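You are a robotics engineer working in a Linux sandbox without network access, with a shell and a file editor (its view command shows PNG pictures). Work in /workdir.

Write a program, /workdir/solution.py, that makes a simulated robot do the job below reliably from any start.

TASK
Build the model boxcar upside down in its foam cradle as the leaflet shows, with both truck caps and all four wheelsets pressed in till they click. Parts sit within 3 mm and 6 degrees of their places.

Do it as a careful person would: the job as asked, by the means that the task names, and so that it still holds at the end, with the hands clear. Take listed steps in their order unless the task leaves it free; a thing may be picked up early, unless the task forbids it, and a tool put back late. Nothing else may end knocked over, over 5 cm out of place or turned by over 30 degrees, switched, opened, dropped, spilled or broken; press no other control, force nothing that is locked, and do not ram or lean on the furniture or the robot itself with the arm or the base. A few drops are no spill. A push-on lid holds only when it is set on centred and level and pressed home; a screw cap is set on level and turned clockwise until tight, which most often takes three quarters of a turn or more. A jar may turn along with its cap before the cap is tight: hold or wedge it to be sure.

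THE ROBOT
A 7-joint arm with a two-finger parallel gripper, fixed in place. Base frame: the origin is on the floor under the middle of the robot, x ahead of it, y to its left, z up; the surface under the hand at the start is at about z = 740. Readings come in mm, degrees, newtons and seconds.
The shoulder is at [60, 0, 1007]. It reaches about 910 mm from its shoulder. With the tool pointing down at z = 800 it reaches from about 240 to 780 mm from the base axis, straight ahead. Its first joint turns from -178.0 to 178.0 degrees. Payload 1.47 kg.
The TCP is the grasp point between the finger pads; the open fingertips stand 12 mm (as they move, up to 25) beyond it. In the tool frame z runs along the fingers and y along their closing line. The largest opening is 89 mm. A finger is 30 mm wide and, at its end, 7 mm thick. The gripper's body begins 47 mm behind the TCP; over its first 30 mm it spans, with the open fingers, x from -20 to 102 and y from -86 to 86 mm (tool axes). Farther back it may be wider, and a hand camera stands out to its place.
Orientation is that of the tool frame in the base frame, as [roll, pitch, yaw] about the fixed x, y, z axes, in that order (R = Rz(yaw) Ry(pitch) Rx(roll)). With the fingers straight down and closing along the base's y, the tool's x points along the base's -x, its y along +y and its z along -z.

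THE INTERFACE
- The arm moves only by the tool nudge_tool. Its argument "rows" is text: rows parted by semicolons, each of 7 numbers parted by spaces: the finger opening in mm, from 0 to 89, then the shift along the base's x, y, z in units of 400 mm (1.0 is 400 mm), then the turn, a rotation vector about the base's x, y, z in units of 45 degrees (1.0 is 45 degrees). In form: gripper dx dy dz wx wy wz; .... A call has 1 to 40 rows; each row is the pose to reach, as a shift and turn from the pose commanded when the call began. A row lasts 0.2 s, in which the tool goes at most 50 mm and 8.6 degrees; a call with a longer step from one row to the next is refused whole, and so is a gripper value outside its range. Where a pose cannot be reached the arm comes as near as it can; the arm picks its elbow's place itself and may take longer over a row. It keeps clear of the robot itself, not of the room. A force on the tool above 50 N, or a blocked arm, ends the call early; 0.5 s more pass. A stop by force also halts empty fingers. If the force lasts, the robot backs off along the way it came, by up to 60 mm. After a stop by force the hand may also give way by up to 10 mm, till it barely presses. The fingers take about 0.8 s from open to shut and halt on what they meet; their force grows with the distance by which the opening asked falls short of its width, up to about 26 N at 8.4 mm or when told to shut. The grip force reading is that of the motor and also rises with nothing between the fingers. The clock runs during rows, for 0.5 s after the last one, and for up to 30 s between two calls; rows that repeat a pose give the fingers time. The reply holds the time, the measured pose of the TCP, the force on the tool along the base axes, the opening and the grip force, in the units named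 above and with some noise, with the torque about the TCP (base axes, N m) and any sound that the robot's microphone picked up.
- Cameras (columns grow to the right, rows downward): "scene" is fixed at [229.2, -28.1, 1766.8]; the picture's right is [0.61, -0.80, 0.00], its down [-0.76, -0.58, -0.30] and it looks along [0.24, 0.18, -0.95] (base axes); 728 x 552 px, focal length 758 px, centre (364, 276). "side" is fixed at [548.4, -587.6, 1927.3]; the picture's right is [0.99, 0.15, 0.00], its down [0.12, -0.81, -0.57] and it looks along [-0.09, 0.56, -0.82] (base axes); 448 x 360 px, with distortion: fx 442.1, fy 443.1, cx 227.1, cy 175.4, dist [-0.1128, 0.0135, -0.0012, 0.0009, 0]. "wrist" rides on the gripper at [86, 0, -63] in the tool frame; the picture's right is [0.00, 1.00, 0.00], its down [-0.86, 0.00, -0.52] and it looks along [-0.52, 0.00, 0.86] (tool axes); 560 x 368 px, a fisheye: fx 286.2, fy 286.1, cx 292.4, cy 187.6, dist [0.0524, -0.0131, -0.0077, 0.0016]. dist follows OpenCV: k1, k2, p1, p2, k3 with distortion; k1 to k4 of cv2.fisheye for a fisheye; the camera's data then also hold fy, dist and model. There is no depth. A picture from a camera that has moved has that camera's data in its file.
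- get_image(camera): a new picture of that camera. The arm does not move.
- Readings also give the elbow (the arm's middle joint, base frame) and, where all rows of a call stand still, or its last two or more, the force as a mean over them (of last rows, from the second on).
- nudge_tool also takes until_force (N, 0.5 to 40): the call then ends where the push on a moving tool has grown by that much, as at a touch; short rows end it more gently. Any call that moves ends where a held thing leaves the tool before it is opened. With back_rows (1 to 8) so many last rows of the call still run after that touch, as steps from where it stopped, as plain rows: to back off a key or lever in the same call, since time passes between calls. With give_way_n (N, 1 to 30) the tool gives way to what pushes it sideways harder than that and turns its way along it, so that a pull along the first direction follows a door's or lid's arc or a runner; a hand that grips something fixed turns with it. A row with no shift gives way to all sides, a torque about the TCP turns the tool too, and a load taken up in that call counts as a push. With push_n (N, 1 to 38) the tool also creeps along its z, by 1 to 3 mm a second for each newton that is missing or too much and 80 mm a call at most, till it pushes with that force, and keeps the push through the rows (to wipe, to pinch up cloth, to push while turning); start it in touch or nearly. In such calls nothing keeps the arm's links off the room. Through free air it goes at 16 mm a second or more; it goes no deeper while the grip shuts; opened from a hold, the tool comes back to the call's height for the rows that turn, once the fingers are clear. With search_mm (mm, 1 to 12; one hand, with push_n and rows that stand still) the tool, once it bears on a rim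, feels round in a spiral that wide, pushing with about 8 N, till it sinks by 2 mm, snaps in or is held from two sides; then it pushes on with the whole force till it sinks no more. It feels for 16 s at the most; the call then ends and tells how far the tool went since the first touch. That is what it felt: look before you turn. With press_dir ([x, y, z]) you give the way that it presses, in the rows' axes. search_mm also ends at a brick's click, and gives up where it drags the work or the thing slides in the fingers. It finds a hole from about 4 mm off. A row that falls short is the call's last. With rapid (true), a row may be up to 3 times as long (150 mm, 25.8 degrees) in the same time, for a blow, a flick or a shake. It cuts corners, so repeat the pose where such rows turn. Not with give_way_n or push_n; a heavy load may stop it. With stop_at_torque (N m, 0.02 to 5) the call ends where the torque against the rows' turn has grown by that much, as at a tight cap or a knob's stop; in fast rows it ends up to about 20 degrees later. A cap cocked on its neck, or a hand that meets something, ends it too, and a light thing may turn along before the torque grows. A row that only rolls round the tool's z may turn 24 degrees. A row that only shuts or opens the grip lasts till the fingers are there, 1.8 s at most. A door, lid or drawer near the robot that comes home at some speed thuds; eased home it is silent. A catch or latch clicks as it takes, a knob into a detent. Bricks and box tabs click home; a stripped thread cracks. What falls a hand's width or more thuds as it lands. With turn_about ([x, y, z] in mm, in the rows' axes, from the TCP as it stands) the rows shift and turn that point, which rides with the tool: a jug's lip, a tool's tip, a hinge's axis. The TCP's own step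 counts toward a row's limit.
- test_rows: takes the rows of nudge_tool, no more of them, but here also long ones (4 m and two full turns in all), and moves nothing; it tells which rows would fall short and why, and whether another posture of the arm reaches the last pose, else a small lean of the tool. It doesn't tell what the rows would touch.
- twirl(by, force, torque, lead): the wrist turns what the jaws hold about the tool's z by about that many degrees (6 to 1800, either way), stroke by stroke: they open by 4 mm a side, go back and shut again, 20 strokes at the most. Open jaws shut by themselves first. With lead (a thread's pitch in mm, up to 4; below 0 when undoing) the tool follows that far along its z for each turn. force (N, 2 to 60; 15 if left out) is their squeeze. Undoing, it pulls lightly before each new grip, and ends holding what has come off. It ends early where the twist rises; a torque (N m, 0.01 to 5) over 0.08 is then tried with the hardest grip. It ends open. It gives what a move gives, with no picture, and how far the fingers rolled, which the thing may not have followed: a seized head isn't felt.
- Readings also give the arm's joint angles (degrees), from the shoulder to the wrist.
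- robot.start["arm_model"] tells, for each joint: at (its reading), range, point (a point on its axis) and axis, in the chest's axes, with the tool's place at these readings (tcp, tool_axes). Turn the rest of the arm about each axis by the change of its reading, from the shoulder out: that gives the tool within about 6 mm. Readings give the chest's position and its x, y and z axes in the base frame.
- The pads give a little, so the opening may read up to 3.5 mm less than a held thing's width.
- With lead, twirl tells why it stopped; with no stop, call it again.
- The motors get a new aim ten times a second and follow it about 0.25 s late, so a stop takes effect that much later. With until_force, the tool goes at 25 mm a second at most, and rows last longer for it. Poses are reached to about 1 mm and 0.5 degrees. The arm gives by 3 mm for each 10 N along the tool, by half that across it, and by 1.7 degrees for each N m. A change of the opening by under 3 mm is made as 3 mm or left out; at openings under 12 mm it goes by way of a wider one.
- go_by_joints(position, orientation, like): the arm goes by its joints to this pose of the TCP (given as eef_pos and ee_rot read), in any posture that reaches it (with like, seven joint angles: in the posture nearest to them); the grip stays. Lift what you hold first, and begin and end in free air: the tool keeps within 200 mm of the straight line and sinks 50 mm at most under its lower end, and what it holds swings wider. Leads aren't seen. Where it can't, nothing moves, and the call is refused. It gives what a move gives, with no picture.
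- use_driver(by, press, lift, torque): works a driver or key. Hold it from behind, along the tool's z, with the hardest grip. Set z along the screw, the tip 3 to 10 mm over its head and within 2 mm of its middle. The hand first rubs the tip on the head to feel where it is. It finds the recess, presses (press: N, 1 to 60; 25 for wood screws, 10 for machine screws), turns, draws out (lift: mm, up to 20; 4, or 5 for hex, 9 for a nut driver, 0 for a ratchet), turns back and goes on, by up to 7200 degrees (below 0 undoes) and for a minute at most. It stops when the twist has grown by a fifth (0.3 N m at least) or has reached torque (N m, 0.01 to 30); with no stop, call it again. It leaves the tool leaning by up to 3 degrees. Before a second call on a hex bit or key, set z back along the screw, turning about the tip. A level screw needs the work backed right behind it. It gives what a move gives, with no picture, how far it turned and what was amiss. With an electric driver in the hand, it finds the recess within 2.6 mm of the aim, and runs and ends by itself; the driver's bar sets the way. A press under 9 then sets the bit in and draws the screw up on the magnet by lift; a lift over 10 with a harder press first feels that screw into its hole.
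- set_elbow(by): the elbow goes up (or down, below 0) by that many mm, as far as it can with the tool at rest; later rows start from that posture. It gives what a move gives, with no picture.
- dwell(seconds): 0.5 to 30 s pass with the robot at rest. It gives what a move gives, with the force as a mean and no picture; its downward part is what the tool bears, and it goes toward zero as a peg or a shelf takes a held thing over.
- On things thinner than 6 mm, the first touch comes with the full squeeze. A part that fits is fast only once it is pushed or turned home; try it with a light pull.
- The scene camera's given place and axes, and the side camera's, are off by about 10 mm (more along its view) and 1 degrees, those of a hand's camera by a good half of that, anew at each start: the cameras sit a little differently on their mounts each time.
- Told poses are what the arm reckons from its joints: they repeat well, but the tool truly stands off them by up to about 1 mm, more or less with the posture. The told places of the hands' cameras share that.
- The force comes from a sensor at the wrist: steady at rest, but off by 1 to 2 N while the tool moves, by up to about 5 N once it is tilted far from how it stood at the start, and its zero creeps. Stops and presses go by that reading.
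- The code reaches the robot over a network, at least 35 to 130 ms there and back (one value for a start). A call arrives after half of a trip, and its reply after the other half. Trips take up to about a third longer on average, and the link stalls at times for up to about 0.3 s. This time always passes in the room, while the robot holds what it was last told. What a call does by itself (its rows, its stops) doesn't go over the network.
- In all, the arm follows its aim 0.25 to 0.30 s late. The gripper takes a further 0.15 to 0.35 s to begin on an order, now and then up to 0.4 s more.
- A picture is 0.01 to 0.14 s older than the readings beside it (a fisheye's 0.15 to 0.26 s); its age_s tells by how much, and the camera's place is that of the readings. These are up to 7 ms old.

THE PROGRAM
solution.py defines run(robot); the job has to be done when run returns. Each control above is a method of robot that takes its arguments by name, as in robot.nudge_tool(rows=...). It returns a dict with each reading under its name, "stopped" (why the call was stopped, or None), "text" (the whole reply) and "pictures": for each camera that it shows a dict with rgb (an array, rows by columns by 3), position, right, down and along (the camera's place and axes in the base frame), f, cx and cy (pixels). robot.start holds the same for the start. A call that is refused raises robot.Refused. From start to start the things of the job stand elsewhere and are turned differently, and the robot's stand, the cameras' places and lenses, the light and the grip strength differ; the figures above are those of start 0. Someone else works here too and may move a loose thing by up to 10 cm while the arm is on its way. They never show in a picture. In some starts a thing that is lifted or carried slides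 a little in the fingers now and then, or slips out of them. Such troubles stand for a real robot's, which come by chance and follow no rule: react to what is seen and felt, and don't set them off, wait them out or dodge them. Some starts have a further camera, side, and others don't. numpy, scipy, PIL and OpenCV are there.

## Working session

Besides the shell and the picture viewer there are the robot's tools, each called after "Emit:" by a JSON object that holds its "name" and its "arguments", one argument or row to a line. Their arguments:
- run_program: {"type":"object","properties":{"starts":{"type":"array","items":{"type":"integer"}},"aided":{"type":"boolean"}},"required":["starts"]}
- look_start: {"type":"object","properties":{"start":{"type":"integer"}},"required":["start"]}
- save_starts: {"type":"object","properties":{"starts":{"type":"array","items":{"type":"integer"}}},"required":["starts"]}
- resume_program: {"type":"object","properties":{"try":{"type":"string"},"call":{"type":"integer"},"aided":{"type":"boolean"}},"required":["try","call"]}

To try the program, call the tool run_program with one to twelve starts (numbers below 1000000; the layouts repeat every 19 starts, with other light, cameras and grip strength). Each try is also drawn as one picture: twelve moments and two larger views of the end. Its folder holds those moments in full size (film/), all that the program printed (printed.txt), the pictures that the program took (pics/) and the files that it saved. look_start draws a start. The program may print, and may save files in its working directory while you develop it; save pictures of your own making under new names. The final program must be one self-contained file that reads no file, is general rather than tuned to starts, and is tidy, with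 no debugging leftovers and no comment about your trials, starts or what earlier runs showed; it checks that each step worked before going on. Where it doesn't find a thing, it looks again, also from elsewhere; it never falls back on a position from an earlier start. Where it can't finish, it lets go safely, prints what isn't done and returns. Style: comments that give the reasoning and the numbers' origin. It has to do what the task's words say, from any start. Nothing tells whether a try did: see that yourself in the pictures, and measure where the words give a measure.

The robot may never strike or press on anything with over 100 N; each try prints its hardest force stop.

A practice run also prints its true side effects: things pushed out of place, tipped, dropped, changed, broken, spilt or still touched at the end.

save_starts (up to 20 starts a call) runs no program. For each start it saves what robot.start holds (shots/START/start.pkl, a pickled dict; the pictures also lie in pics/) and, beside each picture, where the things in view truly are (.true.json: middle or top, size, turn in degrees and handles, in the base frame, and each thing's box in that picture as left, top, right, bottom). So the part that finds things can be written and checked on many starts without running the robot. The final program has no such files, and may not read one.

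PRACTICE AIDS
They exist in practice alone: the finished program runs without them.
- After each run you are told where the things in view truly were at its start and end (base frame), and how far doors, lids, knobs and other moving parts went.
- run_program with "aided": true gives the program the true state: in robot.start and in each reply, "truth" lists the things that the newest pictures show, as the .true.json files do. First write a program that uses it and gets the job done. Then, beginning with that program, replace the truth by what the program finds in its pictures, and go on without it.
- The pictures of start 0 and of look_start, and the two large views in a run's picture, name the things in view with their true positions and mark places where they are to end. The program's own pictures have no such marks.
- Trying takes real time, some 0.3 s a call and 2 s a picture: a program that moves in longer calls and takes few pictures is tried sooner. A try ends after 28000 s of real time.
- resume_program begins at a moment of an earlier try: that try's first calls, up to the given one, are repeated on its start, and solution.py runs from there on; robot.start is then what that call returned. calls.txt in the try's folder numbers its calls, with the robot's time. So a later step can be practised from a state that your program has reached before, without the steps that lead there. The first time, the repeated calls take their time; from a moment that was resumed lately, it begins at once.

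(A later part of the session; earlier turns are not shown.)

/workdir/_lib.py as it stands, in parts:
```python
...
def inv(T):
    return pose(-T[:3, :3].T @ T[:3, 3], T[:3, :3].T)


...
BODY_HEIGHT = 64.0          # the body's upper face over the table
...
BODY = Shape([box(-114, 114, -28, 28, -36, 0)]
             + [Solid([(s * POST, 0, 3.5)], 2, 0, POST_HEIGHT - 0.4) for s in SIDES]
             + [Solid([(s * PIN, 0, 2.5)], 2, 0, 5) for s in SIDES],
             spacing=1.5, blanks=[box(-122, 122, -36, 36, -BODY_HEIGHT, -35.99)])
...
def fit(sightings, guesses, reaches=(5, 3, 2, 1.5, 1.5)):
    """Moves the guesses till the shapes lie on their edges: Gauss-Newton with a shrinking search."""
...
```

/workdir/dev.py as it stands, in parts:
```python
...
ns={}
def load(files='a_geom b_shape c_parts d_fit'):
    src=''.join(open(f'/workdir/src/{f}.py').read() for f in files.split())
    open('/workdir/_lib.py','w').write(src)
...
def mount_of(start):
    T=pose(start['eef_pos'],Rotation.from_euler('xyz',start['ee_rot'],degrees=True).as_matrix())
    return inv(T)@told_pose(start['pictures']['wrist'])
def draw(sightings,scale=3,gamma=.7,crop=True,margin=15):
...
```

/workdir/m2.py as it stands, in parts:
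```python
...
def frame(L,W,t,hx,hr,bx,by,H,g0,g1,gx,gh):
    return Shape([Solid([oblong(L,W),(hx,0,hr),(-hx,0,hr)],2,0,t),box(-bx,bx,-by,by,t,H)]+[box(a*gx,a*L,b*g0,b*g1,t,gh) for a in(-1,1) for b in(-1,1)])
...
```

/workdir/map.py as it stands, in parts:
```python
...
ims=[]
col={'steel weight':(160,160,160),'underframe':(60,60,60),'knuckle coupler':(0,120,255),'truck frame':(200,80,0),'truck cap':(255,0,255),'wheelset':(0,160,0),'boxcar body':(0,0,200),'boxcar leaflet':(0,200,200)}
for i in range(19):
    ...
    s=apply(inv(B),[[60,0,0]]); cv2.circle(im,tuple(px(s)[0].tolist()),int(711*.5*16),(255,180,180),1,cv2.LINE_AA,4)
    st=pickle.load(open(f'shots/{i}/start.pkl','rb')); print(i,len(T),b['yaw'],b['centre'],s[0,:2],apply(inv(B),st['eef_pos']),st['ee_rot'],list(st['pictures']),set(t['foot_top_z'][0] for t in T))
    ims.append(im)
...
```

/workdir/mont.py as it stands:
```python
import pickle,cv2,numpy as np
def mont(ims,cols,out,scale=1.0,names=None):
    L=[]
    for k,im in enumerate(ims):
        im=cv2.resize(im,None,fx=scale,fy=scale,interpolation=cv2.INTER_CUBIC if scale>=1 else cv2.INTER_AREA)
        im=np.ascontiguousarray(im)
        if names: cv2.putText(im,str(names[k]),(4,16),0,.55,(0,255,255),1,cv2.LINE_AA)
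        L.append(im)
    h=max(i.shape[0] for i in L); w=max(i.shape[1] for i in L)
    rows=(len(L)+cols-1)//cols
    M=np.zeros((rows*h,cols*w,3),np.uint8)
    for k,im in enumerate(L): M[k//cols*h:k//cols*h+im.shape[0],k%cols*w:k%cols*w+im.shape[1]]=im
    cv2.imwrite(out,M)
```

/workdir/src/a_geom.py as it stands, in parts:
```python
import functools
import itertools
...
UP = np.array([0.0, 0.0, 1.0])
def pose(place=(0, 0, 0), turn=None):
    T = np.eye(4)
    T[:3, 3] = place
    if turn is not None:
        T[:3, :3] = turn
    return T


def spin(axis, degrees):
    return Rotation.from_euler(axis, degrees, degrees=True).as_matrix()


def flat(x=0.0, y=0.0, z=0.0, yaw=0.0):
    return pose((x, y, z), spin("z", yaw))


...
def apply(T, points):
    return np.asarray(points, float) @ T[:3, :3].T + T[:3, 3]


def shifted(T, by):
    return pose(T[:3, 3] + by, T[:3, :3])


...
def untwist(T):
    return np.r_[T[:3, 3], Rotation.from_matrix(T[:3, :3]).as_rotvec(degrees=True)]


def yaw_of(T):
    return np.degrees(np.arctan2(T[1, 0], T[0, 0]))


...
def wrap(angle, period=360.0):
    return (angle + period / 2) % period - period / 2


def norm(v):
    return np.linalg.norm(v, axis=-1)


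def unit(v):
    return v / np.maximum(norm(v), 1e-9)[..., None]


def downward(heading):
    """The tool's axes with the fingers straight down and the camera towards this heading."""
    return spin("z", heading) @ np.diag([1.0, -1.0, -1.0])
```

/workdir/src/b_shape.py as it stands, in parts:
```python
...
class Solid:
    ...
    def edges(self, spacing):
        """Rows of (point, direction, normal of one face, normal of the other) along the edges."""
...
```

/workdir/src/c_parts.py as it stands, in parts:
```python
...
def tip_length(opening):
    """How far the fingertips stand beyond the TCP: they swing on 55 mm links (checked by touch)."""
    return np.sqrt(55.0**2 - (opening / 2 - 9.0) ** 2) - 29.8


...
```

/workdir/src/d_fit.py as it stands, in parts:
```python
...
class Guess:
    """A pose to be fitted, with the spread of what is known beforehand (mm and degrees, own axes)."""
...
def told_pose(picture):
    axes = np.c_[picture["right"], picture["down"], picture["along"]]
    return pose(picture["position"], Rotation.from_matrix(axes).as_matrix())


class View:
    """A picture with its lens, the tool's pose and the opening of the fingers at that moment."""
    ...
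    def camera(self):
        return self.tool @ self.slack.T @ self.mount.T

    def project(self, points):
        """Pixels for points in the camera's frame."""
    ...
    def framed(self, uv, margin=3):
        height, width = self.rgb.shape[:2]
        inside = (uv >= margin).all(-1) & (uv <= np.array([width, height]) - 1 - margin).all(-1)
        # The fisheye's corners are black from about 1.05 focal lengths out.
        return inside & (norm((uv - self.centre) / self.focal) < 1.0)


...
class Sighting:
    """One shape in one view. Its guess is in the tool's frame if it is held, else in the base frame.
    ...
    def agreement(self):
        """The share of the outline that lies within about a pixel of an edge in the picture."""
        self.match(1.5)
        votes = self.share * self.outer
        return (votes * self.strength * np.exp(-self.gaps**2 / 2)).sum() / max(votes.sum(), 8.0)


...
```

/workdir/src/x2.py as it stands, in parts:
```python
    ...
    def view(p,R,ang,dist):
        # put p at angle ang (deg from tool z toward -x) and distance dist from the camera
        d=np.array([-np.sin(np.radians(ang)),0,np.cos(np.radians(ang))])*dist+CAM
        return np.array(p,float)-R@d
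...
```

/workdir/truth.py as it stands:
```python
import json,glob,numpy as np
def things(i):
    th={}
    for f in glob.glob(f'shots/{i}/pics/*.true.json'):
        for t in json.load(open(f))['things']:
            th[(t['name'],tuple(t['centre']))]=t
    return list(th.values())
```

```bash
cd /workdir; cat > t_body.py <<'E'
from dev import *
from truth import things
import time
def plan_view(view,image,frame,xs,ys):
    grid=apply(frame,np.dstack(np.broadcast_arrays(xs[None,:],ys[:,None],0.0)))
    local=apply(inv(view.camera()),grid); uv=view.project(local).astype(np.float32)
    return cv2.remap(image,uv[...,0],uv[...,1],cv2.INTER_LINEAR), view.framed(uv)&(unit(local)[...,2]>0.4)
def kern(yaw,step):
    n=int(150/step); g=np.arange(-n,n+1)*step
    P=np.dstack(np.broadcast_arrays(g[None,:],g[:,None],0.0))@spin('z',yaw)
    a=(abs(P[...,0])<114)&(abs(P[...,1])<28); b=(abs(P[...,0])<134)&(abs(P[...,1])<48)&~a
    return (a/a.sum()-b/b.sum()).astype('float32')
xs=np.arange(0,900,4.); ys=np.arange(-700,700,4.); yaws=np.arange(-90,90,5)
K=[kern(y,4) for y in yaws]
ims=[]
for i in range(19):
    st=pickle.load(open(f'shots/{i}/start.pkl','rb'))
    b=[t for t in things(i) if t['name']=='boxcar body']; b=b[0]['centre'][:2]+[b[0]['yaw']] if b else None
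    out=[]; tot={}
    for c,p in st['pictures'].items():
        v=View(p,told_pose(p),Guess(np.eye(4),[1]*6))
        r=v.rgb+10; red=(r[...,0]-r[...,1])/(r[...,0]+r[...,1]); red=np.clip((red-np.median(red)-.08)/.17,0,1).astype('float32')
        im,ok=plan_view(v,red,flat(z=804),xs,ys); im*=ok
        S=np.array([cv2.filter2D(im,-1,k,borderType=cv2.BORDER_CONSTANT) for k in K]); tot[c]=S
        k,y,x=np.unravel_index(S.argmax(),S.shape); out.append('%s %.2f (%d %d %d)'%(c,S.max(),xs[x],ys[y],yaws[k]))
        if i in(4,7,13,16): ims.append((im*255).astype('uint8')[...,None].repeat(3,2))
    for cs in (('scene','wrist','side'),('scene','wrist')):
        S=sum(tot[c] for c in cs); k,y,x=np.unravel_index(S.argmax(),S.shape); out.append('| %.2f (%d %d %d)'%(S.max(),xs[x],ys[y],yaws[k]))
    print(i,b,*out)
mont(ims,6,'v/a.png',1.2)
E
time python t_body.py
```

```text
0 [495.0, 198.0, -45.0] scene 0.76 (456 200 -40) wrist 0.78 (480 212 -45) side 0.64 (508 188 -50) | 1.54 (476 212 -45) | 1.08 (476 212 -45)
1 [389.0, 375.0, -45.0] scene 0.74 (372 360 -40) wrist 0.85 (380 376 -45) side 0.51 (388 348 -45) | 1.79 (376 368 -45) | 1.41 (376 368 -45)
2 [460.0, 233.0, -45.0] scene 0.85 (480 236 -45) wrist 0.73 (448 236 -40) side 0.64 (460 228 -50) | 1.66 (468 224 -45) | 1.11 (476 228 -50)
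3 [530.0, 304.0, -45.0] scene 0.75 (544 304 -50) wrist 0.56 (524 288 -45) side 0.63 (548 268 -50) | 1.48 (528 292 -45) | 0.97 (540 300 -45)
4 [530.0, 233.0, -45.0] scene 0.29 (856 -280 -45) wrist 0.63 (520 220 -40) side 0.54 (532 216 -45) | 1.29 (520 224 -50) | 0.77 (520 224 -50)
5 [540.0, 90.0, -90.0] scene 0.90 (536 80 -90) wrist 0.64 (528 84 85) side 0.51 (536 88 85) | 1.93 (536 84 -90) | 1.47 (536 84 -90)
6 [424.0, 269.0, -45.0] scene 0.76 (416 256 -50) wrist 0.68 (388 296 -40) side 0.60 (440 232 -50) | 1.73 (420 256 -50) | 1.19 (400 280 -45)
7 [530.0, 163.0, -45.0] scene 0.25 (608 384 -45) wrist 0.75 (516 152 -40) side 0.51 (528 132 -45) | 1.31 (512 152 -45) | 0.96 (516 156 -50)
8 [460.0, 233.0, -45.0] scene 0.88 (472 240 -45) wrist 0.70 (436 236 -40) side 0.63 (464 216 -50) | 1.52 (460 228 -40) | 1.06 (468 240 -45)
9 [460.0, 304.0, -45.0] scene 0.90 (460 308 -45) wrist 0.75 (440 320 -40) side 0.52 (452 260 -45) | 1.86 (460 308 -45) | 1.49 (456 312 -45)
10 [601.0, 375.0, -45.0] scene 0.76 (592 368 -40) wrist 0.55 (600 384 -45) side 0.56 (612 348 -50) | 1.78 (592 368 -40) | 1.25 (592 368 -40)
11 [601.0, 233.0, -45.0] scene 0.73 (608 228 -50) wrist 0.61 (596 228 -45) side 0.53 (600 232 -45) | 1.67 (600 228 -45) | 1.18 (604 228 -50)
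12 [440.0, -210.0, -90.0] scene 0.88 (424 -208 -90) wrist 0.82 (428 -204 -90) side 0.53 (440 -204 -90) | 2.13 (424 -208 -90) | 1.67 (424 -208 -90)
13 [389.0, 375.0, -45.0] scene 0.34 (732 -116 -45) wrist 0.83 (384 372 -45) side 0.55 (408 356 -45) | 1.24 (388 364 -40) | 0.83 (380 368 -45)
14 None scene 0.82 (564 184 -45) wrist 0.56 (548 168 -45) side 0.52 (560 192 -45) | 1.76 (568 188 -45) | 1.31 (568 188 -50)
15 [540.0, 90.0, -90.0] scene 0.54 (552 92 -90) wrist 0.72 (528 92 -90) side 0.53 (508 48 -85) | 1.36 (528 96 85) | 1.21 (532 96 -90)
16 [566.0, 198.0, -45.0] scene 0.51 (548 176 -40) wrist 0.84 (556 208 -45) side 0.65 (568 188 -50) | 1.58 (564 192 -50) | 0.95 (560 196 -50)
17 [495.0, 198.0, -45.0] scene 0.72 (516 196 -40) wrist 0.82 (476 208 -45) side 0.55 (512 172 -50) | 1.64 (504 192 -40) | 1.16 (480 212 -40)
18 None scene 0.85 (488 356 -45) wrist 0.52 (448 344 -45) side 0.56 (488 268 -50) | 1.06 (484 352 -45) | 1.29 (488 352 -45)
real	0m5.959s
user	0m5.976s
sys	0m0.164s
```

```bash
cd /workdir; cat > src/e_room.py <<'E'
# ---------------------------------------------------------------- clearance
# A block is a box in space, as four rows: its middle and its three half edges.

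def block(x0, x1, y0, y1, z0, z1):
    low, high = np.array([x0, y0, z0], float), np.array([x1, y1, z1], float)
    return np.vstack([(low + high) / 2, np.diag(abs(high - low) / 2)])


def placed(T, blocks):
    moved = np.reshape(blocks, (-1, 4, 3)) @ T[:3, :3].T
    moved[:, 0] += T[:3, 3]
    return moved


def blocks_of(shape):
    return np.array([block(*np.c_[s.corners.min(0), s.corners.max(0)].ravel()) for s in shape.solids])


def parting(a, b, axes):
    """The widest gap between blocks a and b along any of these axes; below 0 where they overlap."""
    def along(rows):
        return abs(axes @ np.swapaxes(rows, -1, -2)).sum(-1)

    gaps = along(a[..., :1, :] - b[..., :1, :]) - along(a[..., 1:, :]) - along(b[..., 1:, :])
    return np.where(norm(axes) > 0.5, gaps, -np.inf).max(-1)


def clearance(moving, standing, enough=25.0):
    """The least gap between two sets of blocks, by the separating axis test."""
    near = parting(moving[:, None], standing[None], unit(standing[None, :, 1:])) < enough
    if not near.any():
        return enough
    a, b = (blocks[k] for blocks, k in zip((moving, standing), np.nonzero(near)))
    A, B = unit(a[:, 1:]), unit(b[:, 1:])
    across = np.cross(A[:, :, None], B[:, None]).reshape(-1, 9, 3)
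    across = unit(across) * (norm(across) > 1e-3)[..., None]
    return min(enough, parting(a, b, np.concatenate([A, B, across], axis=1)).min())


SHOULDER = np.array([60.0, 0.0, 1007.0])


def wrist_frame(tool):
    """The frame of the wrist's bend, with x towards the shoulder: 247 mm up the tool and 76 mm off it."""
    back = -tool[:3, 2]
    foot = tool[:3, 3] + 247 * back
    inward = unit(SHOULDER - foot - back * ((SHOULDER - foot) @ back))
    return pose(foot + 76 * inward, np.c_[inward, np.cross(back, inward), back])


def in_reach(tool):
    """The upper arm and the forearm span 649 mm when straight; both ends of their range are avoided."""
    return 150 < norm(wrist_frame(tool)[:3, 3] - SHOULDER) < 636


def finger_blocks(opening):
    tip, y = tip_length(opening), opening / 2
    return np.array([block(-15, 15, s * y, s * (y + thick), tip - top, tip - foot)
                     for s in SIDES for foot, top, thick in FINGER])


def hand_blocks(tool, opening):
    """The fingers, the palm, the camera, the last joint and the housing of the wrist's bend."""
    hand = [block(-24, 24, -57, 57, -77, -45), block(-40, 40, -57, 57, -150, -77),
            block(0, 104, -22, 22, -100, -45), block(-48, 48, -48, 48, -300, -150)]
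    return np.vstack([placed(tool, np.vstack([finger_blocks(opening), hand])),
                      placed(wrist_frame(tool), block(-55, 60, -60, 115, -55, 55))])


# The cradle is fixed to the bench, so the furniture is known once the body has been found. The
# bench's frame lies on the table under the body's middle, with x along the body to the right and
# y towards the wall. Each block has about 5 mm to spare.
TABLE_LOW, TABLE_HIGH = np.array([-395.0, -214.0]), np.array([430.0, 207.0])
CRADLE = np.array([block(-126, 126, -40, 40, 0, 29), block(-115, 115, -29, 29, 0, BODY_HEIGHT)]
                  + [block(s * POST - 4, s * POST + 4, -4, 4, 0, BODY_HEIGHT + POST_HEIGHT) for s in SIDES])
FURNITURE = np.array([
    block(-900, 1200, 202, 400, -700, 1200),  # wall
    block(-900, -410, -215, 400, -700, 1200),  # shelving on the left
    block(429, 700, -43, 2, 0, 90), block(429, 700, 28, 75, 0, 118),  # bridge piers on the right
    block(440, 700, -120, -70, 0, 66), block(478, 700, -214, -120, 0, 90),  # abutment, signal
    block(490, 1200, -70, 207, 0, 330)])  # the next kit with its leaflet
TABLE_TOP = block(-410, 1200, -214, 207, -60, -3)  # sunk by 3 mm, as fingertips may come right down

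# The leaflet leans back by 25 degrees. Its frame lies on the middle of its foot, with z up the sheet.
LEAFLET_LEAN = pose(turn=spin("x", -25))
LEAFLET_WIDTH, LEAFLET_HEIGHT = 420.0, 320.0


def leaflet_blocks(foot, spare=4.0):
    """The sheet, and its prop behind it as four steps."""
    x = LEAFLET_WIDTH / 2 + spare
    prop = [block(-x, x, 34 * k + 30, 140, 0, 72 * k + 72) for k in range(4)]
    return np.vstack([placed(foot @ LEAFLET_LEAN, block(-x, x, -3, 30, 0, LEAFLET_HEIGHT + 4)), placed(foot, prop)])


E
cat > src/f_arm.py <<'E'
# ---------------------------------------------------------------- the arm

class Trouble(Exception):
    """A step did not work; the text says why."""


def azimuth(tool):
    x, y, _ = wrist_frame(tool)[:3, 3] - SHOULDER
    return np.degrees(np.arctan2(y, x))


def swing_and_heading(tool):
    """Splits the tool's turn into a heading, followed by a swing (a rotation vector) off the plumb."""
    axis = np.cross(-UP, tool[:3, 2])
    swing = unit(axis) * np.arctan2(norm(axis), -tool[2, 2])
    return swing, yaw_of(Rotation.from_rotvec(-swing).as_matrix() @ tool[:3, :3])


def wind(tool):
    """About what the last joint reads in this pose. It ends at 175 degrees either way."""
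    return wrap(azimuth(tool) - swing_and_heading(tool)[1])


def stride(start, end, step, wound=None):
    """Poses from start (left out) to end, turning the way that keeps the last joint in its range."""
    (swing0, heading0), (swing1, heading1) = swing_and_heading(start), swing_and_heading(end)
    wind0 = wind(start) if wound is None else wound + wrap(wind(start) - wound)
    turn = wrap(azimuth(end) - azimuth(start)) + wind0 - wind(end)
    if abs(wrap(heading1 - heading0)) < 8:
        turn = wrap(heading1 - heading0)
    degrees = np.hypot(turn, np.degrees(norm(swing1 - swing0)))
    count = int(max(1, np.ceil(norm(end[:3, 3] - start[:3, 3]) / step), np.ceil(degrees / 7)))
    return [pose(start[:3, 3] + t * (end - start)[:3, 3],
                 Rotation.from_rotvec(swing0 + t * (swing1 - swing0)).as_matrix() @ downward(heading0 + t * turn))
            for t in np.arange(1, count + 1) / count]


class Arm:
    """Moves in absolute poses. The robot's rows count from the pose last commanded, the aim."""

    def __init__(self, robot):
        self.robot = robot
        self.note(robot.start)
        self.aim, self.opening = self.tool, min(89.0, self.width)
        self.told_mount = inv(self.tool) @ told_pose(robot.start["pictures"]["wrist"])
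        self.mount = Guess(self.told_mount, [8, 8, 8, 0.6, 0.6, 0.6])

    def note(self, reply):
        self.tool = pose(reply["eef_pos"], Rotation.from_euler("xyz", reply["ee_rot"], degrees=True).as_matrix())
        self.width, self.force = reply["width"], np.array(reply["contact_force"])
        self.wound, self.stopped, self.text = reply["joint angles"][6], reply["stopped"], reply["text"]
        self.elbow = np.array(reply["elbow"])

    def rows(self, poses, opening):
        def row(T):
            shift = (T[:3, 3] - self.aim[:3, 3]) / 400
            turn = Rotation.from_matrix(T[:3, :3] @ self.aim[:3, :3].T).as_rotvec(degrees=True) / 45
            return " ".join(f"{value:.6f}" for value in (opening, *shift, *turn))

        return "; ".join(map(row, poses))

    def can_follow(self, poses):
        every = len(poses) // 30 + 1
        rows = self.rows(poses[::-every][::-1], self.opening)
        return "would fall short" not in self.robot.test_rows(rows=rows)["text"]

    def follow(self, poses, **options):
        """Runs through the poses, a row each, and tells whether nothing ended that early."""
        # In 24 rows the tool turns by under half a turn, so the rotation vectors stay continuous.
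        for k in range(0, len(poses), 24):
            some = poses[k:k + 24]
            self.note(self.robot.nudge_tool(rows=self.rows(some, self.opening), **options))
            self.aim = some[-1]
            miss = untwist(inv(self.aim) @ self.tool)
            if self.stopped or norm(miss[:3]) > 2.5 or norm(miss[3:]) > 2:
                self.aim = self.tool
                return False
        return True

    def go(self, goal, step=30, rest=1, **options):
        return self.follow(stride(self.aim, goal, step, self.wound) + [goal] * rest, **options)

    def rise(self, height, step=15):
        return self.go(shifted(self.aim, height * UP), step)

    def jaws(self, opening):
        self.opening = float(np.clip(opening, 0, 89))
        return self.follow([self.aim] * 3)

    def look(self):
        picture = self.robot.get_image(camera="wrist")["pictures"]["wrist"]
        return View(picture, told_pose(picture) @ inv(self.told_mount), self.mount, self.width)


E
grep -n -A22 "set_elbow\|out of reach" runs/005_start0/printed.txt | head -40; grep -n "TOUCH" -B1 runs/005_start0/printed.txt | head -8
```

```text
38:out of reach, approached as far as the arm can: row 1
39-chest position: [0.3, -0.1, 1006.9]
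40-chest axes: [[1.0, 0.0, 0.0], [0.0, 1.0, 0.0], [0.0, 0.0, 1.0]]
41-go [466.7 254.6 895. ] err [-0.22 -0.07 -0.3 ] [ 0.06 -0.08  0.  ] F [-0.3, 0.1, -0.1] w 88.8 0.0 J [82.3, -6.8, -52.0, 145.0, -11.9, 14.5, -174.8] None []
42-go [466.7 254.6 865. ] err [-0.12  0.63  0.2 ] [ 0.06 -0.08 -0.1 ] F [-0.5, -0.1, -0.2] w 88.8 0.0 J [124.4, -3.8, -94.2, 146.3, -9.5, 8.6, -176.5] None []
43-go [530.4 190.9 895. ] err [-0.06  0.07 -0.3 ] [ 0.13 -0.03 -0.06] F [-0.4, 0.3, 0.1] w 88.8 0.0 J [113.7, -16.2, -94.9, 137.9, -26.0, 18.1, -176.5] None []
44-go [530.4 190.9 865. ] err [-0.46  0.67 -0.3 ] [ 0.06 -0.08 -0.1 ] F [-0.4, 0.1, -0.1] w 88.8 0.0 J [125.4, -19.3, -108.3, 138.1, -37.2, 14.6, -168.2] None []
45-go [431.4 261.6 872. ] err [-0.36  0.46  0.3 ] [-0.07  0.07 -0.02] F [0.1, -0.3, -0.6] w 88.8 0.1 J [152.6, -10.4, -112.0, 128.8, -26.3, 49.5, -77.2] None []
46-go [431.4 261.6 842. ] err [0.14 0.26 0.  ] [-0.07 -0.07  0.1 ] F [-0.2, 0.0, -0.2] w 88.8 0.1 J [156.8, -16.6, -116.5, 129.6, -34.7, 47.4, -71.0] None []
47-go [495. 198. 872.] err [ 0.  -0.3  0. ] [ 0.07 -0.07 -0.2 ] F [-0.1, -0.1, 0.2] w 88.8 0.0 J [141.0, -20.2, -113.1, 122.5, -23.9, 51.8, -92.9] None []
48-go [495. 198. 842.] err [-0.5  0.   0.1] [-0.07 -0.07 -0.2 ] F [-0.4, 0.0, -0.1] w 88.8 0.0 J [144.5, -24.1, -117.1, 123.7, -29.1, 48.5, -89.4] None []
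49-go [558.6 134.4 872. ] err [ 0.16 -0.06 -0.5 ] [ 0.07  0.07 -0.1 ] F [-0.3, 0.0, -0.4] w 88.8 0.1 J [141.0, -27.7, -119.9, 113.1, -29.0, 55.9, -99.7] None []
50-go [558.6 134.4 842. ] err [-0.24  0.14  0.1 ] [0.07 0.07 0.  ] F [-0.3, 0.2, -0.2] w 88.8 0.0 J [143.6, -30.2, -123.4, 114.5, -31.8, 52.4, -97.9] None []
51-go [381.9 226.3 950. ] err [-0.46 -0.08  0.1 ] [ 0.07 -0.07 -0.1 ] F [-0.2, -0.2, -0.4] w 88.8 0.0 J [93.1, -23.4, -53.0, 133.3, -20.8, 62.8, -82.6] None []
52-go [ 247.5  233.4 1000. ] err [-0.21  0.04  0.  ] [ 0.  -0.   0.2] F [-0.1, -0.3, -0.4] w 88.8 0.0 J [86.3, -7.4, -52.0, 121.0, 19.3, 101.1, 33.6] None []
53-go [311.2 339.4 950. ] err [-0.35  0.08  0.  ] [-0.  0.  0.] F [-0.8, 0.0, 0.1] w 88.8 0.0 J [82.8, -5.0, -47.2, 129.5, 39.4, 67.0, 60.7] None []
54-go [226.3 325.3 900. ] err [-0.2   0.22  0.3 ] [ 0.32 -0.04 -0.05] F [-0.3, -0.2, 0.2] w 88.8 0.0 J [84.1, -19.4, -35.1, 149.5, 26.6, 46.6, 76.8] None []
55-go [ 275.8  332.4 1100. ] err [-0.4   0.95  0.1 ] [ 0.05 -0.05  0.24] F [-0.9, 0.0, 0.4] w 88.8 0.1 J [83.7, -22.8, -40.3, 120.4, 26.1, 78.3, 84.8] None []
56-go [282.9 268.7 950. ] err [-0.07  0.19 -0.4 ] [-0.  -0.   0.2] F [-0.4, -0.2, -0.2] w 88.8 0.0 J [81.5, -25.5, -28.4, 141.5, -13.4, 61.9, 61.7] None []
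57-go [183.9 311.1 830. ] err [-0.27  0.46 -0.9 ] [-0.1 -0.   0.2] F [-0.1, -0.1, -0.1] w 88.8 0.0 J [89.7, -12.4, -22.3, 154.7, -7.8, 37.1, 74.0] None []
58-go [183.9 311.1 830. ] err [-0.37  0.56 -0.6 ] [-0.07 -0.07  0.1 ] F [-0.2, -0.2, -0.2] w 88.8 0.0 J [96.6, -13.2, -29.5, 154.7, -10.8, 37.4, 31.4] None []
59-go [183.9 311.1 785. ] err [-0.87  0.26  0.  ] [-0.07 -0.07 -0.  ] F [0.0, -0.2, 0.0] w 88.8 0.1 J [98.1, -3.9, -30.5, 156.5, -4.5, 26.9, 26.7] None []
60-go [183.9 311.1 770. ] err [-0.17  0.56 -0.2 ] [-0.07 -0.07 -0.  ] F [-0.2, -0.3, 0.3] w 88.8 0.1 J [98.6, -0.1, -30.3, 156.6, -0.3, 23.5, 23.6] None []
62-stopped in row 20: the force on the tool changed by as much as was asked; the commanded pose now lies on the row's line, as far along as the tool got
63:TOUCH 89 [183.5, 311.8, 752.1] [0.1, -0.1, 0.2] [183.5, 311.7, 752.1] [-0.1, -0.2, 0.0] 88.8
--
68-stopped in row 14: the force on the tool changed by as much as was asked; the commanded pose now lies on the row's line, as far along as the tool got
69:TOUCH 70 [184.1, 311.3, 758.5] [0.0, 0.4, 0.2] [184.1, 311.3, 758.6] [0.0, 0.4, 0.3] 70.0
--
74-stopped in row 10: the force on the tool changed by as much as was asked; the commanded pose now lies on the row's line, as far along as the tool got
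75:TOUCH 55 [184.3, 310.9, 762.1] [0.0, -0.3, 0.7] [184.3, 310.9, 762.1] [-0.2, -0.2, 0.5] 54.7
```

```bash
cd /workdir; cat > src/g_pilot.py <<'E'
# ---------------------------------------------------------------- ways over the bench

class Thing:
    """A part of the kit where it was last seen."""

    def __init__(self, kind, T, score=1.0):
        self.kind, self.T, self.score, self.fitted = kind, T, score, False

    def middle(self):
        return apply(self.T, self.kind.middle)

    def blocks(self):
        return placed(self.T, blocks_of(self.kind.shape))


class Bench:
    """What is known of the workplace."""

    def __init__(self, body):
        self.set_body(body)
        self.leaflet = None
        self.things = []

    def set_body(self, body):
        # The wall is on the far side from the robot.
        if apply(inv(body), SHOULDER)[1] > 0:
            body = body @ flat(yaw=180)
        self.body, self.frame = body, body @ flat(z=-BODY_HEIGHT)
        self.level = self.frame[2, 3]

    def leaflet_blocks(self):
        if self.leaflet is None:  # till it is measured, all the room behind the cradle is its own
            return leaflet_blocks(self.frame @ flat(y=45), spare=120)
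        return leaflet_blocks(self.leaflet)

    def blocks(self, without=()):
        fixed = placed(self.frame, np.vstack([CRADLE, FURNITURE, [TABLE_TOP]]))
        return np.vstack([fixed, self.leaflet_blocks()] + [t.blocks() for t in self.things if t not in without])

    def over_table(self, points, margin=0.0):
        xy = apply(inv(self.frame), points)[..., :2]
        return (xy > TABLE_LOW + margin).all(-1) & (xy < TABLE_HIGH - margin).all(-1)


class Pilot:
    """Takes the hand, and what it holds, from place to place without touching anything."""

    def __init__(self, arm, bench):
        self.arm, self.bench = arm, bench
        self.held, self.in_hand = None, None  # the thing, and its pose in the tool's frame

    def gap(self, tool, opening, obstacles):
        moving = hand_blocks(tool, opening)
        if self.held:
            moving = np.vstack([moving, placed(tool @ self.in_hand, blocks_of(self.held.kind.shape))])
        return clearance(moving, obstacles)

    def ways(self, start, goal):
        """Lists of corners: up, over and down, the lowest first, then by way of the bench's front."""
        def raised(T, height):
            return shifted(T, max(0.0, self.bench.level + height - T[2, 3]) * UP)

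        def in_front(T, height):
            x = np.clip(apply(inv(self.bench.frame), T[:3, 3])[0], -200, 200)
            return pose(apply(self.bench.frame, (x, -130, height)), T[:3, :3])

        # With the TCP 75 mm up, the fingertips and a held part pass over all that lies on the table.
        for height in (75, 105, 135, 170, 220):
            yield [raised(start, height), raised(goal, height), goal]
        for height in (135, 220):
            for between in ([goal], [start], [start, goal]):
                yield [raised(start, height), *(in_front(T, height) for T in between), raised(goal, height), goal]

    def route(self, goal, opening):
        """The rows of the first way that is clear and in reach, or None."""
        arm, obstacles = self.arm, self.bench.blocks(without=[self.held])
        opening = max(opening, arm.width)
        margin = min(10.0, *(self.gap(T, opening, obstacles) - 0.5 for T in (arm.aim, goal)))
        for corners in self.ways(arm.aim, goal):
            rows, checks = [], []
            for a, b in zip([arm.aim] + corners, corners):
                if not np.allclose(a, b, atol=1e-3):
                    wound = None if rows else arm.wound
                    rows += stride(a, b, 32, wound) + [b]  # a repeated row keeps the corner from being cut
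                    checks += stride(a, b, 10, wound)
            if all(in_reach(T) and self.gap(T, opening, obstacles) >= margin for T in checks):
                if not rows or arm.can_follow(rows):
                    return rows + [goal]
        return None

    def travel(self, goal, opening=None):
        """Goes there by a clear way, if there is one, and tells whether it arrived."""
        arm = self.arm
        self.raise_elbow()
        opening = arm.opening if opening is None else opening
        rows = self.route(goal, arm.width if self.held else opening)
        if rows is None:
            return False
        arm.opening = opening
        return arm.follow(rows)

    def raise_elbow(self):
        """The arm lets its elbow drift sideways, where it would come near the shelving."""
        outward = unit((wrist_frame(self.arm.tool)[:3, 3] - SHOULDER) * [1, 1, 0])
        if abs(np.cross(UP, outward) @ (self.arm.elbow - SHOULDER)) > 70:
            self.arm.note(self.arm.robot.set_elbow(by=100))
            self.arm.aim = self.arm.tool

    def viewpoints(self, point, distance, heading=None):
        """Poses that show this point in the part of the picture that the fingers leave free, best first."""
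        # That part reaches from -6 to 43 degrees off the tool's z.
        camera = self.arm.mount.T[:3, 3]
        in_tool = camera + distance * spin("y", -20) @ UP
        wish = swing_and_heading(self.arm.aim)[1] if heading is None else heading
        outward = np.cross(unit((point - SHOULDER) * [1, 1, 0]), UP)
        options = []
        for turn, pitch, lean in itertools.product(range(0, 360, 30), (0, 20), (0, 15, 30)):
            axes = Rotation.from_rotvec(lean * outward, degrees=True).as_matrix()
            axes = axes @ downward(wish + turn) @ spin("y", pitch)
            T = pose(point - axes @ in_tool, axes)
            slant = np.degrees(np.arccos(unit(apply(T, camera) - point)[2]))
            cost = slant + 0.3 * lean + abs(wrap(turn)) * (0.05 if heading is None else 0.5)
            if in_reach(T) and abs(wind(T)) < 135:
                options.append((cost, T))
        obstacles = self.bench.blocks(without=[self.held])
        for _, T in sorted(options, key=lambda option: option[0]):
            if self.gap(T, 89, obstacles) > 20:
                yield T

    def look_at(self, point, distance, heading=None):
        """A picture of this point from about so far away, or None where the hand can't get to see it."""
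        for T in itertools.islice(self.viewpoints(point, distance, heading), 4):
            if self.travel(T):
                return self.arm.look()
        return None


E
cat > src/h_find.py <<'E'
# ---------------------------------------------------------------- finding things

def grid_of(xs, ys):
    return np.dstack(np.broadcast_arrays(xs[None, :], ys[:, None], 0.0))


def plan_view(view, image, points):
    """A picture's values at a grid of points, and which of them the picture shows."""
    local = apply(inv(view.camera()), points)
    uv = view.project(local).astype(np.float32)
    shown = view.framed(uv) & (unit(local)[..., 2] > 0.4)
    return cv2.remap(image, uv, None, cv2.INTER_LINEAR), shown


def redness(view):
    """0 on the table, the cradle and paper, 1 on the body's paint, whatever the colour cast."""
    r, g = view.rgb[..., 0] + 10, view.rgb[..., 1] + 10
    excess = (r - g) / (r + g)
    return np.clip((excess - np.median(excess) - 0.08) / 0.17, 0, 1).astype(np.float32)


def red_oblong(views, height):
    """Where the views agree best on a red patch of the body's size at this height: (pose, score)."""
    xs, ys, step = np.arange(-300, 900, 4.0), np.arange(-900, 900, 4.0), 4.0
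    points = grid_of(xs, ys) + height * UP
    red = sum(np.multiply(*plan_view(view, redness(view), points)) for view in views)
    around = grid_of(*[np.arange(-38, 39) * step] * 2)
    best = (None, -np.inf)
    for yaw in range(-90, 90, 5):
        x, y, _ = np.moveaxis(abs(around @ spin("z", yaw)), -1, 0)
        inside = (x < 114) & (y < 28)
        rim = (x < 134) & (y < 48) & ~inside
        scores = cv2.filter2D(red, -1, inside / inside.sum() - rim / rim.sum(), borderType=cv2.BORDER_CONSTANT)
        if scores.max() > best[1]:
            best = (pose(points.reshape(-1, 3)[scores.argmax()], spin("z", yaw)), scores.max())
    return best


def body_in(view, near):
    """The body's pose as this one view has it, or None. It is first fitted to the red alone."""
    T, score = red_oblong([view], near[2, 3])
    if score < 0.4 or norm(T[:3, 3] - near[:3, 3]) > 90:
        return None
    T = T @ flat(yaw=180 * round(wrap(yaw_of(near) - yaw_of(T)) / 180))
    guess = Guess(T, [30, 30, 12, 0.6, 0.6, 10])
    in_red = copy.copy(view)
    in_red.tones = 60 * redness(view)[..., None]
    fit([Sighting(in_red, BODY, guess)], [guess], (24, 16, 10, 6, 4))
    sighting = Sighting(view, BODY, guess)
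    fit([sighting], [guess], (3, 2, 1.5))
    return guess.T if sighting.agreement() > 0.5 else None


def calibrate(found, mount):
    """Fits the camera's mount and the body's pose to several views, given as (view, pose seen)."""
    first = found[0][1]
    body = Guess(flat(*first[:3, 3], yaw_of(first)), [30, 30, 30, 0.001, 0.001, 10])
    for view, seen in found:
        # Each view starts where it matches. Its slack is then drawn in to what the arm may be off by.
        view.slack = Guess(np.eye(4), [0.4, 0.4, 0.4, 0.05, 0.05, 0.05])
        view.slack.T = inv(view.tool) @ body.T @ inv(seen) @ view.tool
    sightings = [Sighting(view, BODY, body) for view, _ in found]
    fit(sightings, [body, mount] + [view.slack for view, _ in found], (2, 2, 2, 1.5, 1.5))
    return body.T, min(s.agreement() for s in sightings)


E
sed -i 's/^import functools/import copy\nimport functools/' src/a_geom.py
cat > src/y1.py <<'E'
def run(robot):
    arm = Arm(robot)
    views = [View(p, told_pose(p), Guess(np.eye(4), [1]*6), None) for p in robot.start["pictures"].values()]
    T, score = red_oblong(views, 740 + BODY_HEIGHT)
    bench = Bench(T); pilot = Pilot(arm, bench)
    found = []
    for distance, turn in ((260, 90), (190, 0), (190, 180)):
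        view = pilot.look_at(bench.body[:3, 3], distance, yaw_of(bench.body) + turn)
        seen = body_in(view, bench.body)
        print('seen', None if seen is None else (seen[:3,3], yaw_of(seen)), arm.wound, wind(arm.tool))
        if seen is not None:
            if not found: bench.set_body(flat(*seen[:2,3], 804, yaw_of(seen)))
            found.append((view, seen))
    body, q = calibrate(found, arm.mount)
    bench.set_body(body)
    print('body', body[:3,3], yaw_of(body), q, 'mount', untwist(inv(arm.told_mount) @ arm.mount.T))
    NOTE['body'] = body; NOTE['mount'] = arm.mount.T; NOTE['told'] = arm.told_mount
    for x, y in ((-290, 80), (-280, -110), (-90, -120), (110, -120), (310, -110), (320, 80)):
        view = pilot.look_at(apply(bench.frame, (x, y, 0)), 270)
        print('survey', x, y, view is not None, arm.wound, wind(arm.tool), arm.elbow)
E
cat > src/z_log.py <<'E'


# ---- development only
import pickle, time, traceback
NOTE = {}
np.set_printoptions(precision=2, suppress=True, linewidth=200)
class Logged:
    def __init__(self, robot):
        self.robot, self.start, self.Refused, self.log = robot, robot.start, robot.Refused, []
    def __getattr__(self, name):
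        def call(**kw):
            r = getattr(self.robot, name)(**kw)
            self.log.append((name, kw, r))
            return r
        return call
_run = run
def run(robot):
    r = Logged(robot); t = time.process_time()
    try:
        _run(r)
    finally:
        print('cpu', round(time.process_time() - t), 'calls', len(r.log), 'pics', sum(n == 'get_image' for n, _, _ in r.log))
        pickle.dump(dict(start=r.start, log=r.log, note=NOTE), open('log.pkl', 'wb'))
E
cat > mk.sh <<'E'
#!/bin/bash
# usage: mk.sh main...   builds solution.py from the modules
cd /workdir
cat src/[a-k]_*.py $(for m in "$@"; do echo src/$m.py; done) > solution.py && python -m py_compile solution.py && wc -l solution.py
E
chmod +x mk.sh; ./mk.sh y1 z_log
python - <<'E'
s=open('/workdir/dev.py').read()
s=s.replace("""def load(files='a_geom b_shape c_parts d_fit'):
    src=''.join(open(f'/workdir/src/{f}.py').read() for f in files.split())""","""def load():
    src=''.join(open(f).read() for f in sorted(glob.glob('/workdir/src/[a-k]_*.py')))""")
open('/workdir/dev.py','w').write(s)
E
```

```text
926 solution.py
```

Emit:
{"name": "run_program", "arguments": {
  "starts": [0,10],
  "aided": true
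}}

```text
start 0: the program ran to its end; ended at 33 s after 29 calls; force stops 0; side effects: none; picture: runs/006_start0/film.png
truly, at the start (base frame, mm): steel weight middle [290.0, 265.0, 744.0], turned 55.0 degrees; underframe middle [389.0, 155.0, 746.0], turned -44.0 degrees; knuckle coupler middle [296.0, 353.0, 745.0], turned 63.0 degrees; truck frame middle [711.0, 74.0, 748.0], turned -12.0 degrees; knuckle coupler middle [243.0, 385.0, 745.0], turned 44.0 degrees; truck frame middle [472.0, -42.0, 748.0], turned -61.0 degrees; truck cap middle [416.0, 206.0, 745.0], turned 50.0 degrees; wheelset middle [803.0, 37.0, 750.0], turned 28.0 degrees; wheelset middle [610.0, 55.0, 750.0], turned -15.0 degrees; truck cap middle [347.0, 441.0, 745.0], turned -160.0 degrees; wheelset middle [677.0, -58.0, 750.0], turned 41.0 degrees; wheelset middle [566.0, -132.0, 750.0], turned -158.0 degrees; boxcar leaflet middle [569.0, 304.0, 885.0], turned -44.0 degrees; boxcar body middle [495.0, 198.0, 785.0], turned -45.0 degrees
truly, at the end (base frame, mm): steel weight middle [290.0, 265.0, 744.0], turned 55.0 degrees; underframe middle [389.0, 155.0, 746.0], turned -44.0 degrees; knuckle coupler middle [296.0, 353.0, 745.0], turned 63.0 degrees; truck frame middle [711.0, 74.0, 748.0], turned -12.0 degrees; knuckle coupler middle [243.0, 385.0, 745.0], turned 44.0 degrees; truck frame middle [472.0, -42.0, 748.0], turned -61.0 degrees; truck cap middle [416.0, 206.0, 745.0], turned 50.0 degrees; wheelset middle [803.0, 37.0, 750.0], turned 28.0 degrees; wheelset middle [610.0, 55.0, 750.0], turned -15.0 degrees; truck cap middle [347.0, 441.0, 745.0], turned -160.0 degrees; wheelset middle [677.0, -58.0, 750.0], turned 41.0 degrees; wheelset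 middle [566.0, -132.0, 750.0], turned -158.0 degrees; tall stone pier middle [845.0, -81.0, 790.0], turned -45.0 degrees; medium stone pier middle [796.0, -131.0, 782.0], turned -45.0 degrees; stone abutment middle [753.0, -187.0, 770.0], turned -45.0 degrees; wheelset holder middle [594.0, -56.0, 743.0], turned -45.0 degrees
seen (array([501.07, 196.52, 815.56]), np.float64(-44.77462914979191)) -29.7 -26.482357495401004
seen (array([492.88, 191.55, 815.39]), np.float64(-44.82658078664288)) 100.8 87.02561786740796
seen (array([496.58, 205.21, 815.8 ]), np.float64(-44.824234349135665)) -124.4 -126.51929160902694
body [494.66 198.4  815.61] -44.74572530451586 0.9243973267523412 mount [-7.31  3.84  0.84  0.15  0.38  0.  ]
survey -290 80 True -39.8 -24.014832502577008 [  53.9   40.  1301.7]
survey -280 -110 True -51.3 -22.444130196057188 [-150.1  -63.  1207.9]
survey -90 -120 True -66.9 -69.38237427439519 [ -76.1  -75.  1260.9]
survey 110 -120 True -95.8 -90.87926245155582 [  66.9  -31.  1303. ]
survey 310 -110 True -116.5 -99.33861962138822 [ 251.8  -10.2 1235.2]
survey 320 80 True -72.7 -51.91578248954605 [ 279.    47.9 1202. ]
cpu 1 calls 29 pics 9

start 10: the program ran to its end; ended at 33 s after 28 calls; force stops 0; side effects: none; picture: runs/006_start10/film.png
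truly, at the start (base frame, mm): steel weight middle [317.0, 541.0, 744.0], turned -171.0 degrees; underframe middle [476.0, 372.0, 746.0], turned -45.0 degrees; knuckle coupler middle [453.0, 552.0, 745.0], turned 127.0 degrees; truck frame middle [658.0, 62.0, 748.0], turned 33.0 degrees; knuckle coupler middle [380.0, 360.0, 745.0], turned -46.0 degrees; truck frame middle [772.0, -23.0, 748.0], turned -164.0 degrees; truck cap middle [367.0, 467.0, 745.0], turned 110.0 degrees; wheelset middle [868.0, 158.0, 750.0], turned 114.0 degrees; wheelset middle [752.0, 249.0, 750.0], turned -85.0 degrees; truck cap middle [438.0, 335.0, 745.0], turned -36.0 degrees; wheelset middle [757.0, 163.0, 750.0], turned 175.0 degrees; wheelset middle [599.0, 230.0, 750.0], turned -160.0 degrees; boxcar body middle [601.0, 375.0, 785.0], turned -45.0 degrees; boxcar leaflet middle [701.0, 475.0, 885.0], turned -45.0 degrees
truly, at the end (base frame, mm): steel weight middle [317.0, 541.0, 744.0], turned -171.0 degrees; underframe middle [476.0, 372.0, 746.0], turned -45.0 degrees; knuckle coupler middle [453.0, 552.0, 745.0], turned 127.0 degrees; truck frame middle [658.0, 62.0, 748.0], turned 33.0 degrees; knuckle coupler middle [380.0, 360.0, 745.0], turned -46.0 degrees; truck frame middle [772.0, -23.0, 748.0], turned -164.0 degrees; truck cap middle [367.0, 467.0, 745.0], turned 110.0 degrees; wheelset middle [868.0, 158.0, 750.0], turned 114.0 degrees; wheelset middle [752.0, 249.0, 750.0], turned -85.0 degrees; truck cap middle [438.0, 335.0, 745.0], turned -36.0 degrees; wheelset middle [757.0, 163.0, 750.0], turned 175.0 degrees; wheelset middle [599.0, 230.0, 750.0], turned -160.0 degrees; medium stone pier middle [902.0, 46.0, 782.0], turned -45.0 degrees; tall stone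 pier middle [951.0, 96.0, 790.0], turned -45.0 degrees; wheelset holder middle [700.0, 120.0, 743.0], turned -45.0 degrees; stone abutment middle [859.0, -10.0, 770.0], turned -45.0 degrees
seen (array([607.82, 376.82, 817.32]), np.float64(-45.039148515334816)) -26.0 -19.62885354158169
seen (array([601.34, 367.63, 817.98]), np.float64(-45.102886663441105)) 89.1 92.52421145174344
seen (array([602.14, 382.45, 817.86]), np.float64(-45.083978328539196)) -87.1 -83.34381664598874
body [599.79 375.19 817.4 ] -45.0478070654058 0.9320917917576947 mount [-2.98  6.38  1.52  0.05 -0.39 -0.11]
survey -290 80 True -21.1 -20.247074272266588 [ 190.   159.8 1222.1]
survey -280 -110 True -24.3 -17.426974022877687 [  81.9   40.  1300.8]
survey -90 -120 True -55.6 -43.75618739114694 [  87.    17.9 1303. ]
survey 110 -120 True -79.9 -66.48163781528262 [ 161.    28.9 1286. ]
survey 310 -110 True -91.2 -80.27153770949926 [ 288.    10.1 1198.1]
survey 320 80 True -86.6 -73.01634036760845 [ 326.9   38.9 1133.1]
cpu 1 calls 28 pics 9
```

```bash
cd /workdir; python - <<'E'
s=open('src/f_arm.py').read()
s=s.replace('''    def jaws(self, opening):''','''    def sink(self, depth, force, step=1.0):
        """Goes straight down by at most this depth, and tells whether it met that force on the way."""
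        self.go(shifted(self.aim, -depth * UP), step, rest=0, until_force=force)
        return bool(self.stopped)

    def jaws(self, opening):''')
open('src/f_arm.py','w').write(s)
s=open('src/h_find.py').read()
s=s.replace('''def calibrate(found, mount):
    """Fits the camera's mount and the body's pose to several views, given as (view, pose seen)."""
    first = found[0][1]
    body = Guess(flat(*first[:3, 3], yaw_of(first)), [30, 30, 30, 0.001, 0.001, 10])
    for view, seen in found:
        # Each view starts where it matches. Its slack is then drawn in to what the arm may be off by.
        view.slack = Guess(np.eye(4), [0.4, 0.4, 0.4, 0.05, 0.05, 0.05])
        view.slack.T = inv(view.tool) @ body.T @ inv(seen) @ view.tool
''','''def calibrate(found, mount, near):
    """Fits the camera's mount and the body's pose, at its height, to (view, body in the camera's frame)s."""
    body = Guess(near, [30, 30, 0.001, 0.001, 0.001, 10])
    for view, seen in found:
        # Each view starts where it matches. Its slack is then drawn in to what the arm may be off by.
        view.slack = Guess(np.eye(4), [0.4, 0.4, 0.4, 0.05, 0.05, 0.05])
        view.slack.T = inv(view.tool) @ body.T @ inv(seen) @ inv(mount.T)
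''')
open('src/h_find.py','w').write(s)
s=open('src/z_log.py').read()
s=s.replace("_run = run\n","""_out = open('dev.txt', 'w')
def dbg(*a):
    print(*a, file=_out); _out.flush()
_run = run
""")
open('src/z_log.py','w').write(s)
E
cat > src/y1.py <<'E'
def run(robot):
    arm = Arm(robot)
    views = [View(p, told_pose(p), Guess(np.eye(4), [1]*6), None) for p in robot.start["pictures"].values()]
    T, score = red_oblong(views, 740 + BODY_HEIGHT)
    bench = Bench(T); pilot = Pilot(arm, bench)
    found = []
    for distance, turn in ((260, 90), (190, 0), (190, 180)):
        view = pilot.look_at(bench.body[:3, 3], distance, yaw_of(bench.body) + turn)
        seen = body_in(view, bench.body)
        dbg('seen', None if seen is None else (seen[:3,3], yaw_of(seen)), arm.wound, wind(arm.tool))
        if seen is not None:
            if not found: bench.set_body(flat(*seen[:2,3], 804, yaw_of(seen)))
            found.append((view, inv(view.camera()) @ seen))
    body, q = calibrate(found, arm.mount, bench.body)
    bench.set_body(body)
    pilot.travel(bench.body @ pose((0, 0, tip_length(0) + 15), downward(180)), 0)
    hit = arm.sink(25, 2.0)
    z = arm.tool[2, 3] - tip_length(arm.width)
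    dbg('touch', hit, z, arm.width, arm.force)
    arm.rise(30)
    body, q = calibrate(found, arm.mount, flat(*body[:2, 3], z, yaw_of(body)))
    bench.set_body(body)
    dbg('body', body[:3,3], yaw_of(body), q, 'mount', untwist(inv(arm.told_mount) @ arm.mount.T), arm.mount.T[:3,3], [untwist(v.slack.T) for v, _ in found])
    NOTE['body'] = body; NOTE['mount'] = arm.mount.T; NOTE['told'] = arm.told_mount
    arm.jaws(89)
    for x, y in ((-290, 80), (-280, -110), (-90, -120), (110, -120), (310, -110), (320, 80)):
        view = pilot.look_at(apply(bench.frame, (x, y, 0)), 270)
        dbg('survey', x, y, view is not None, arm.wound, wind(arm.tool), arm.elbow)
E
./mk.sh y1 z_log
```

```text
941 solution.py
```

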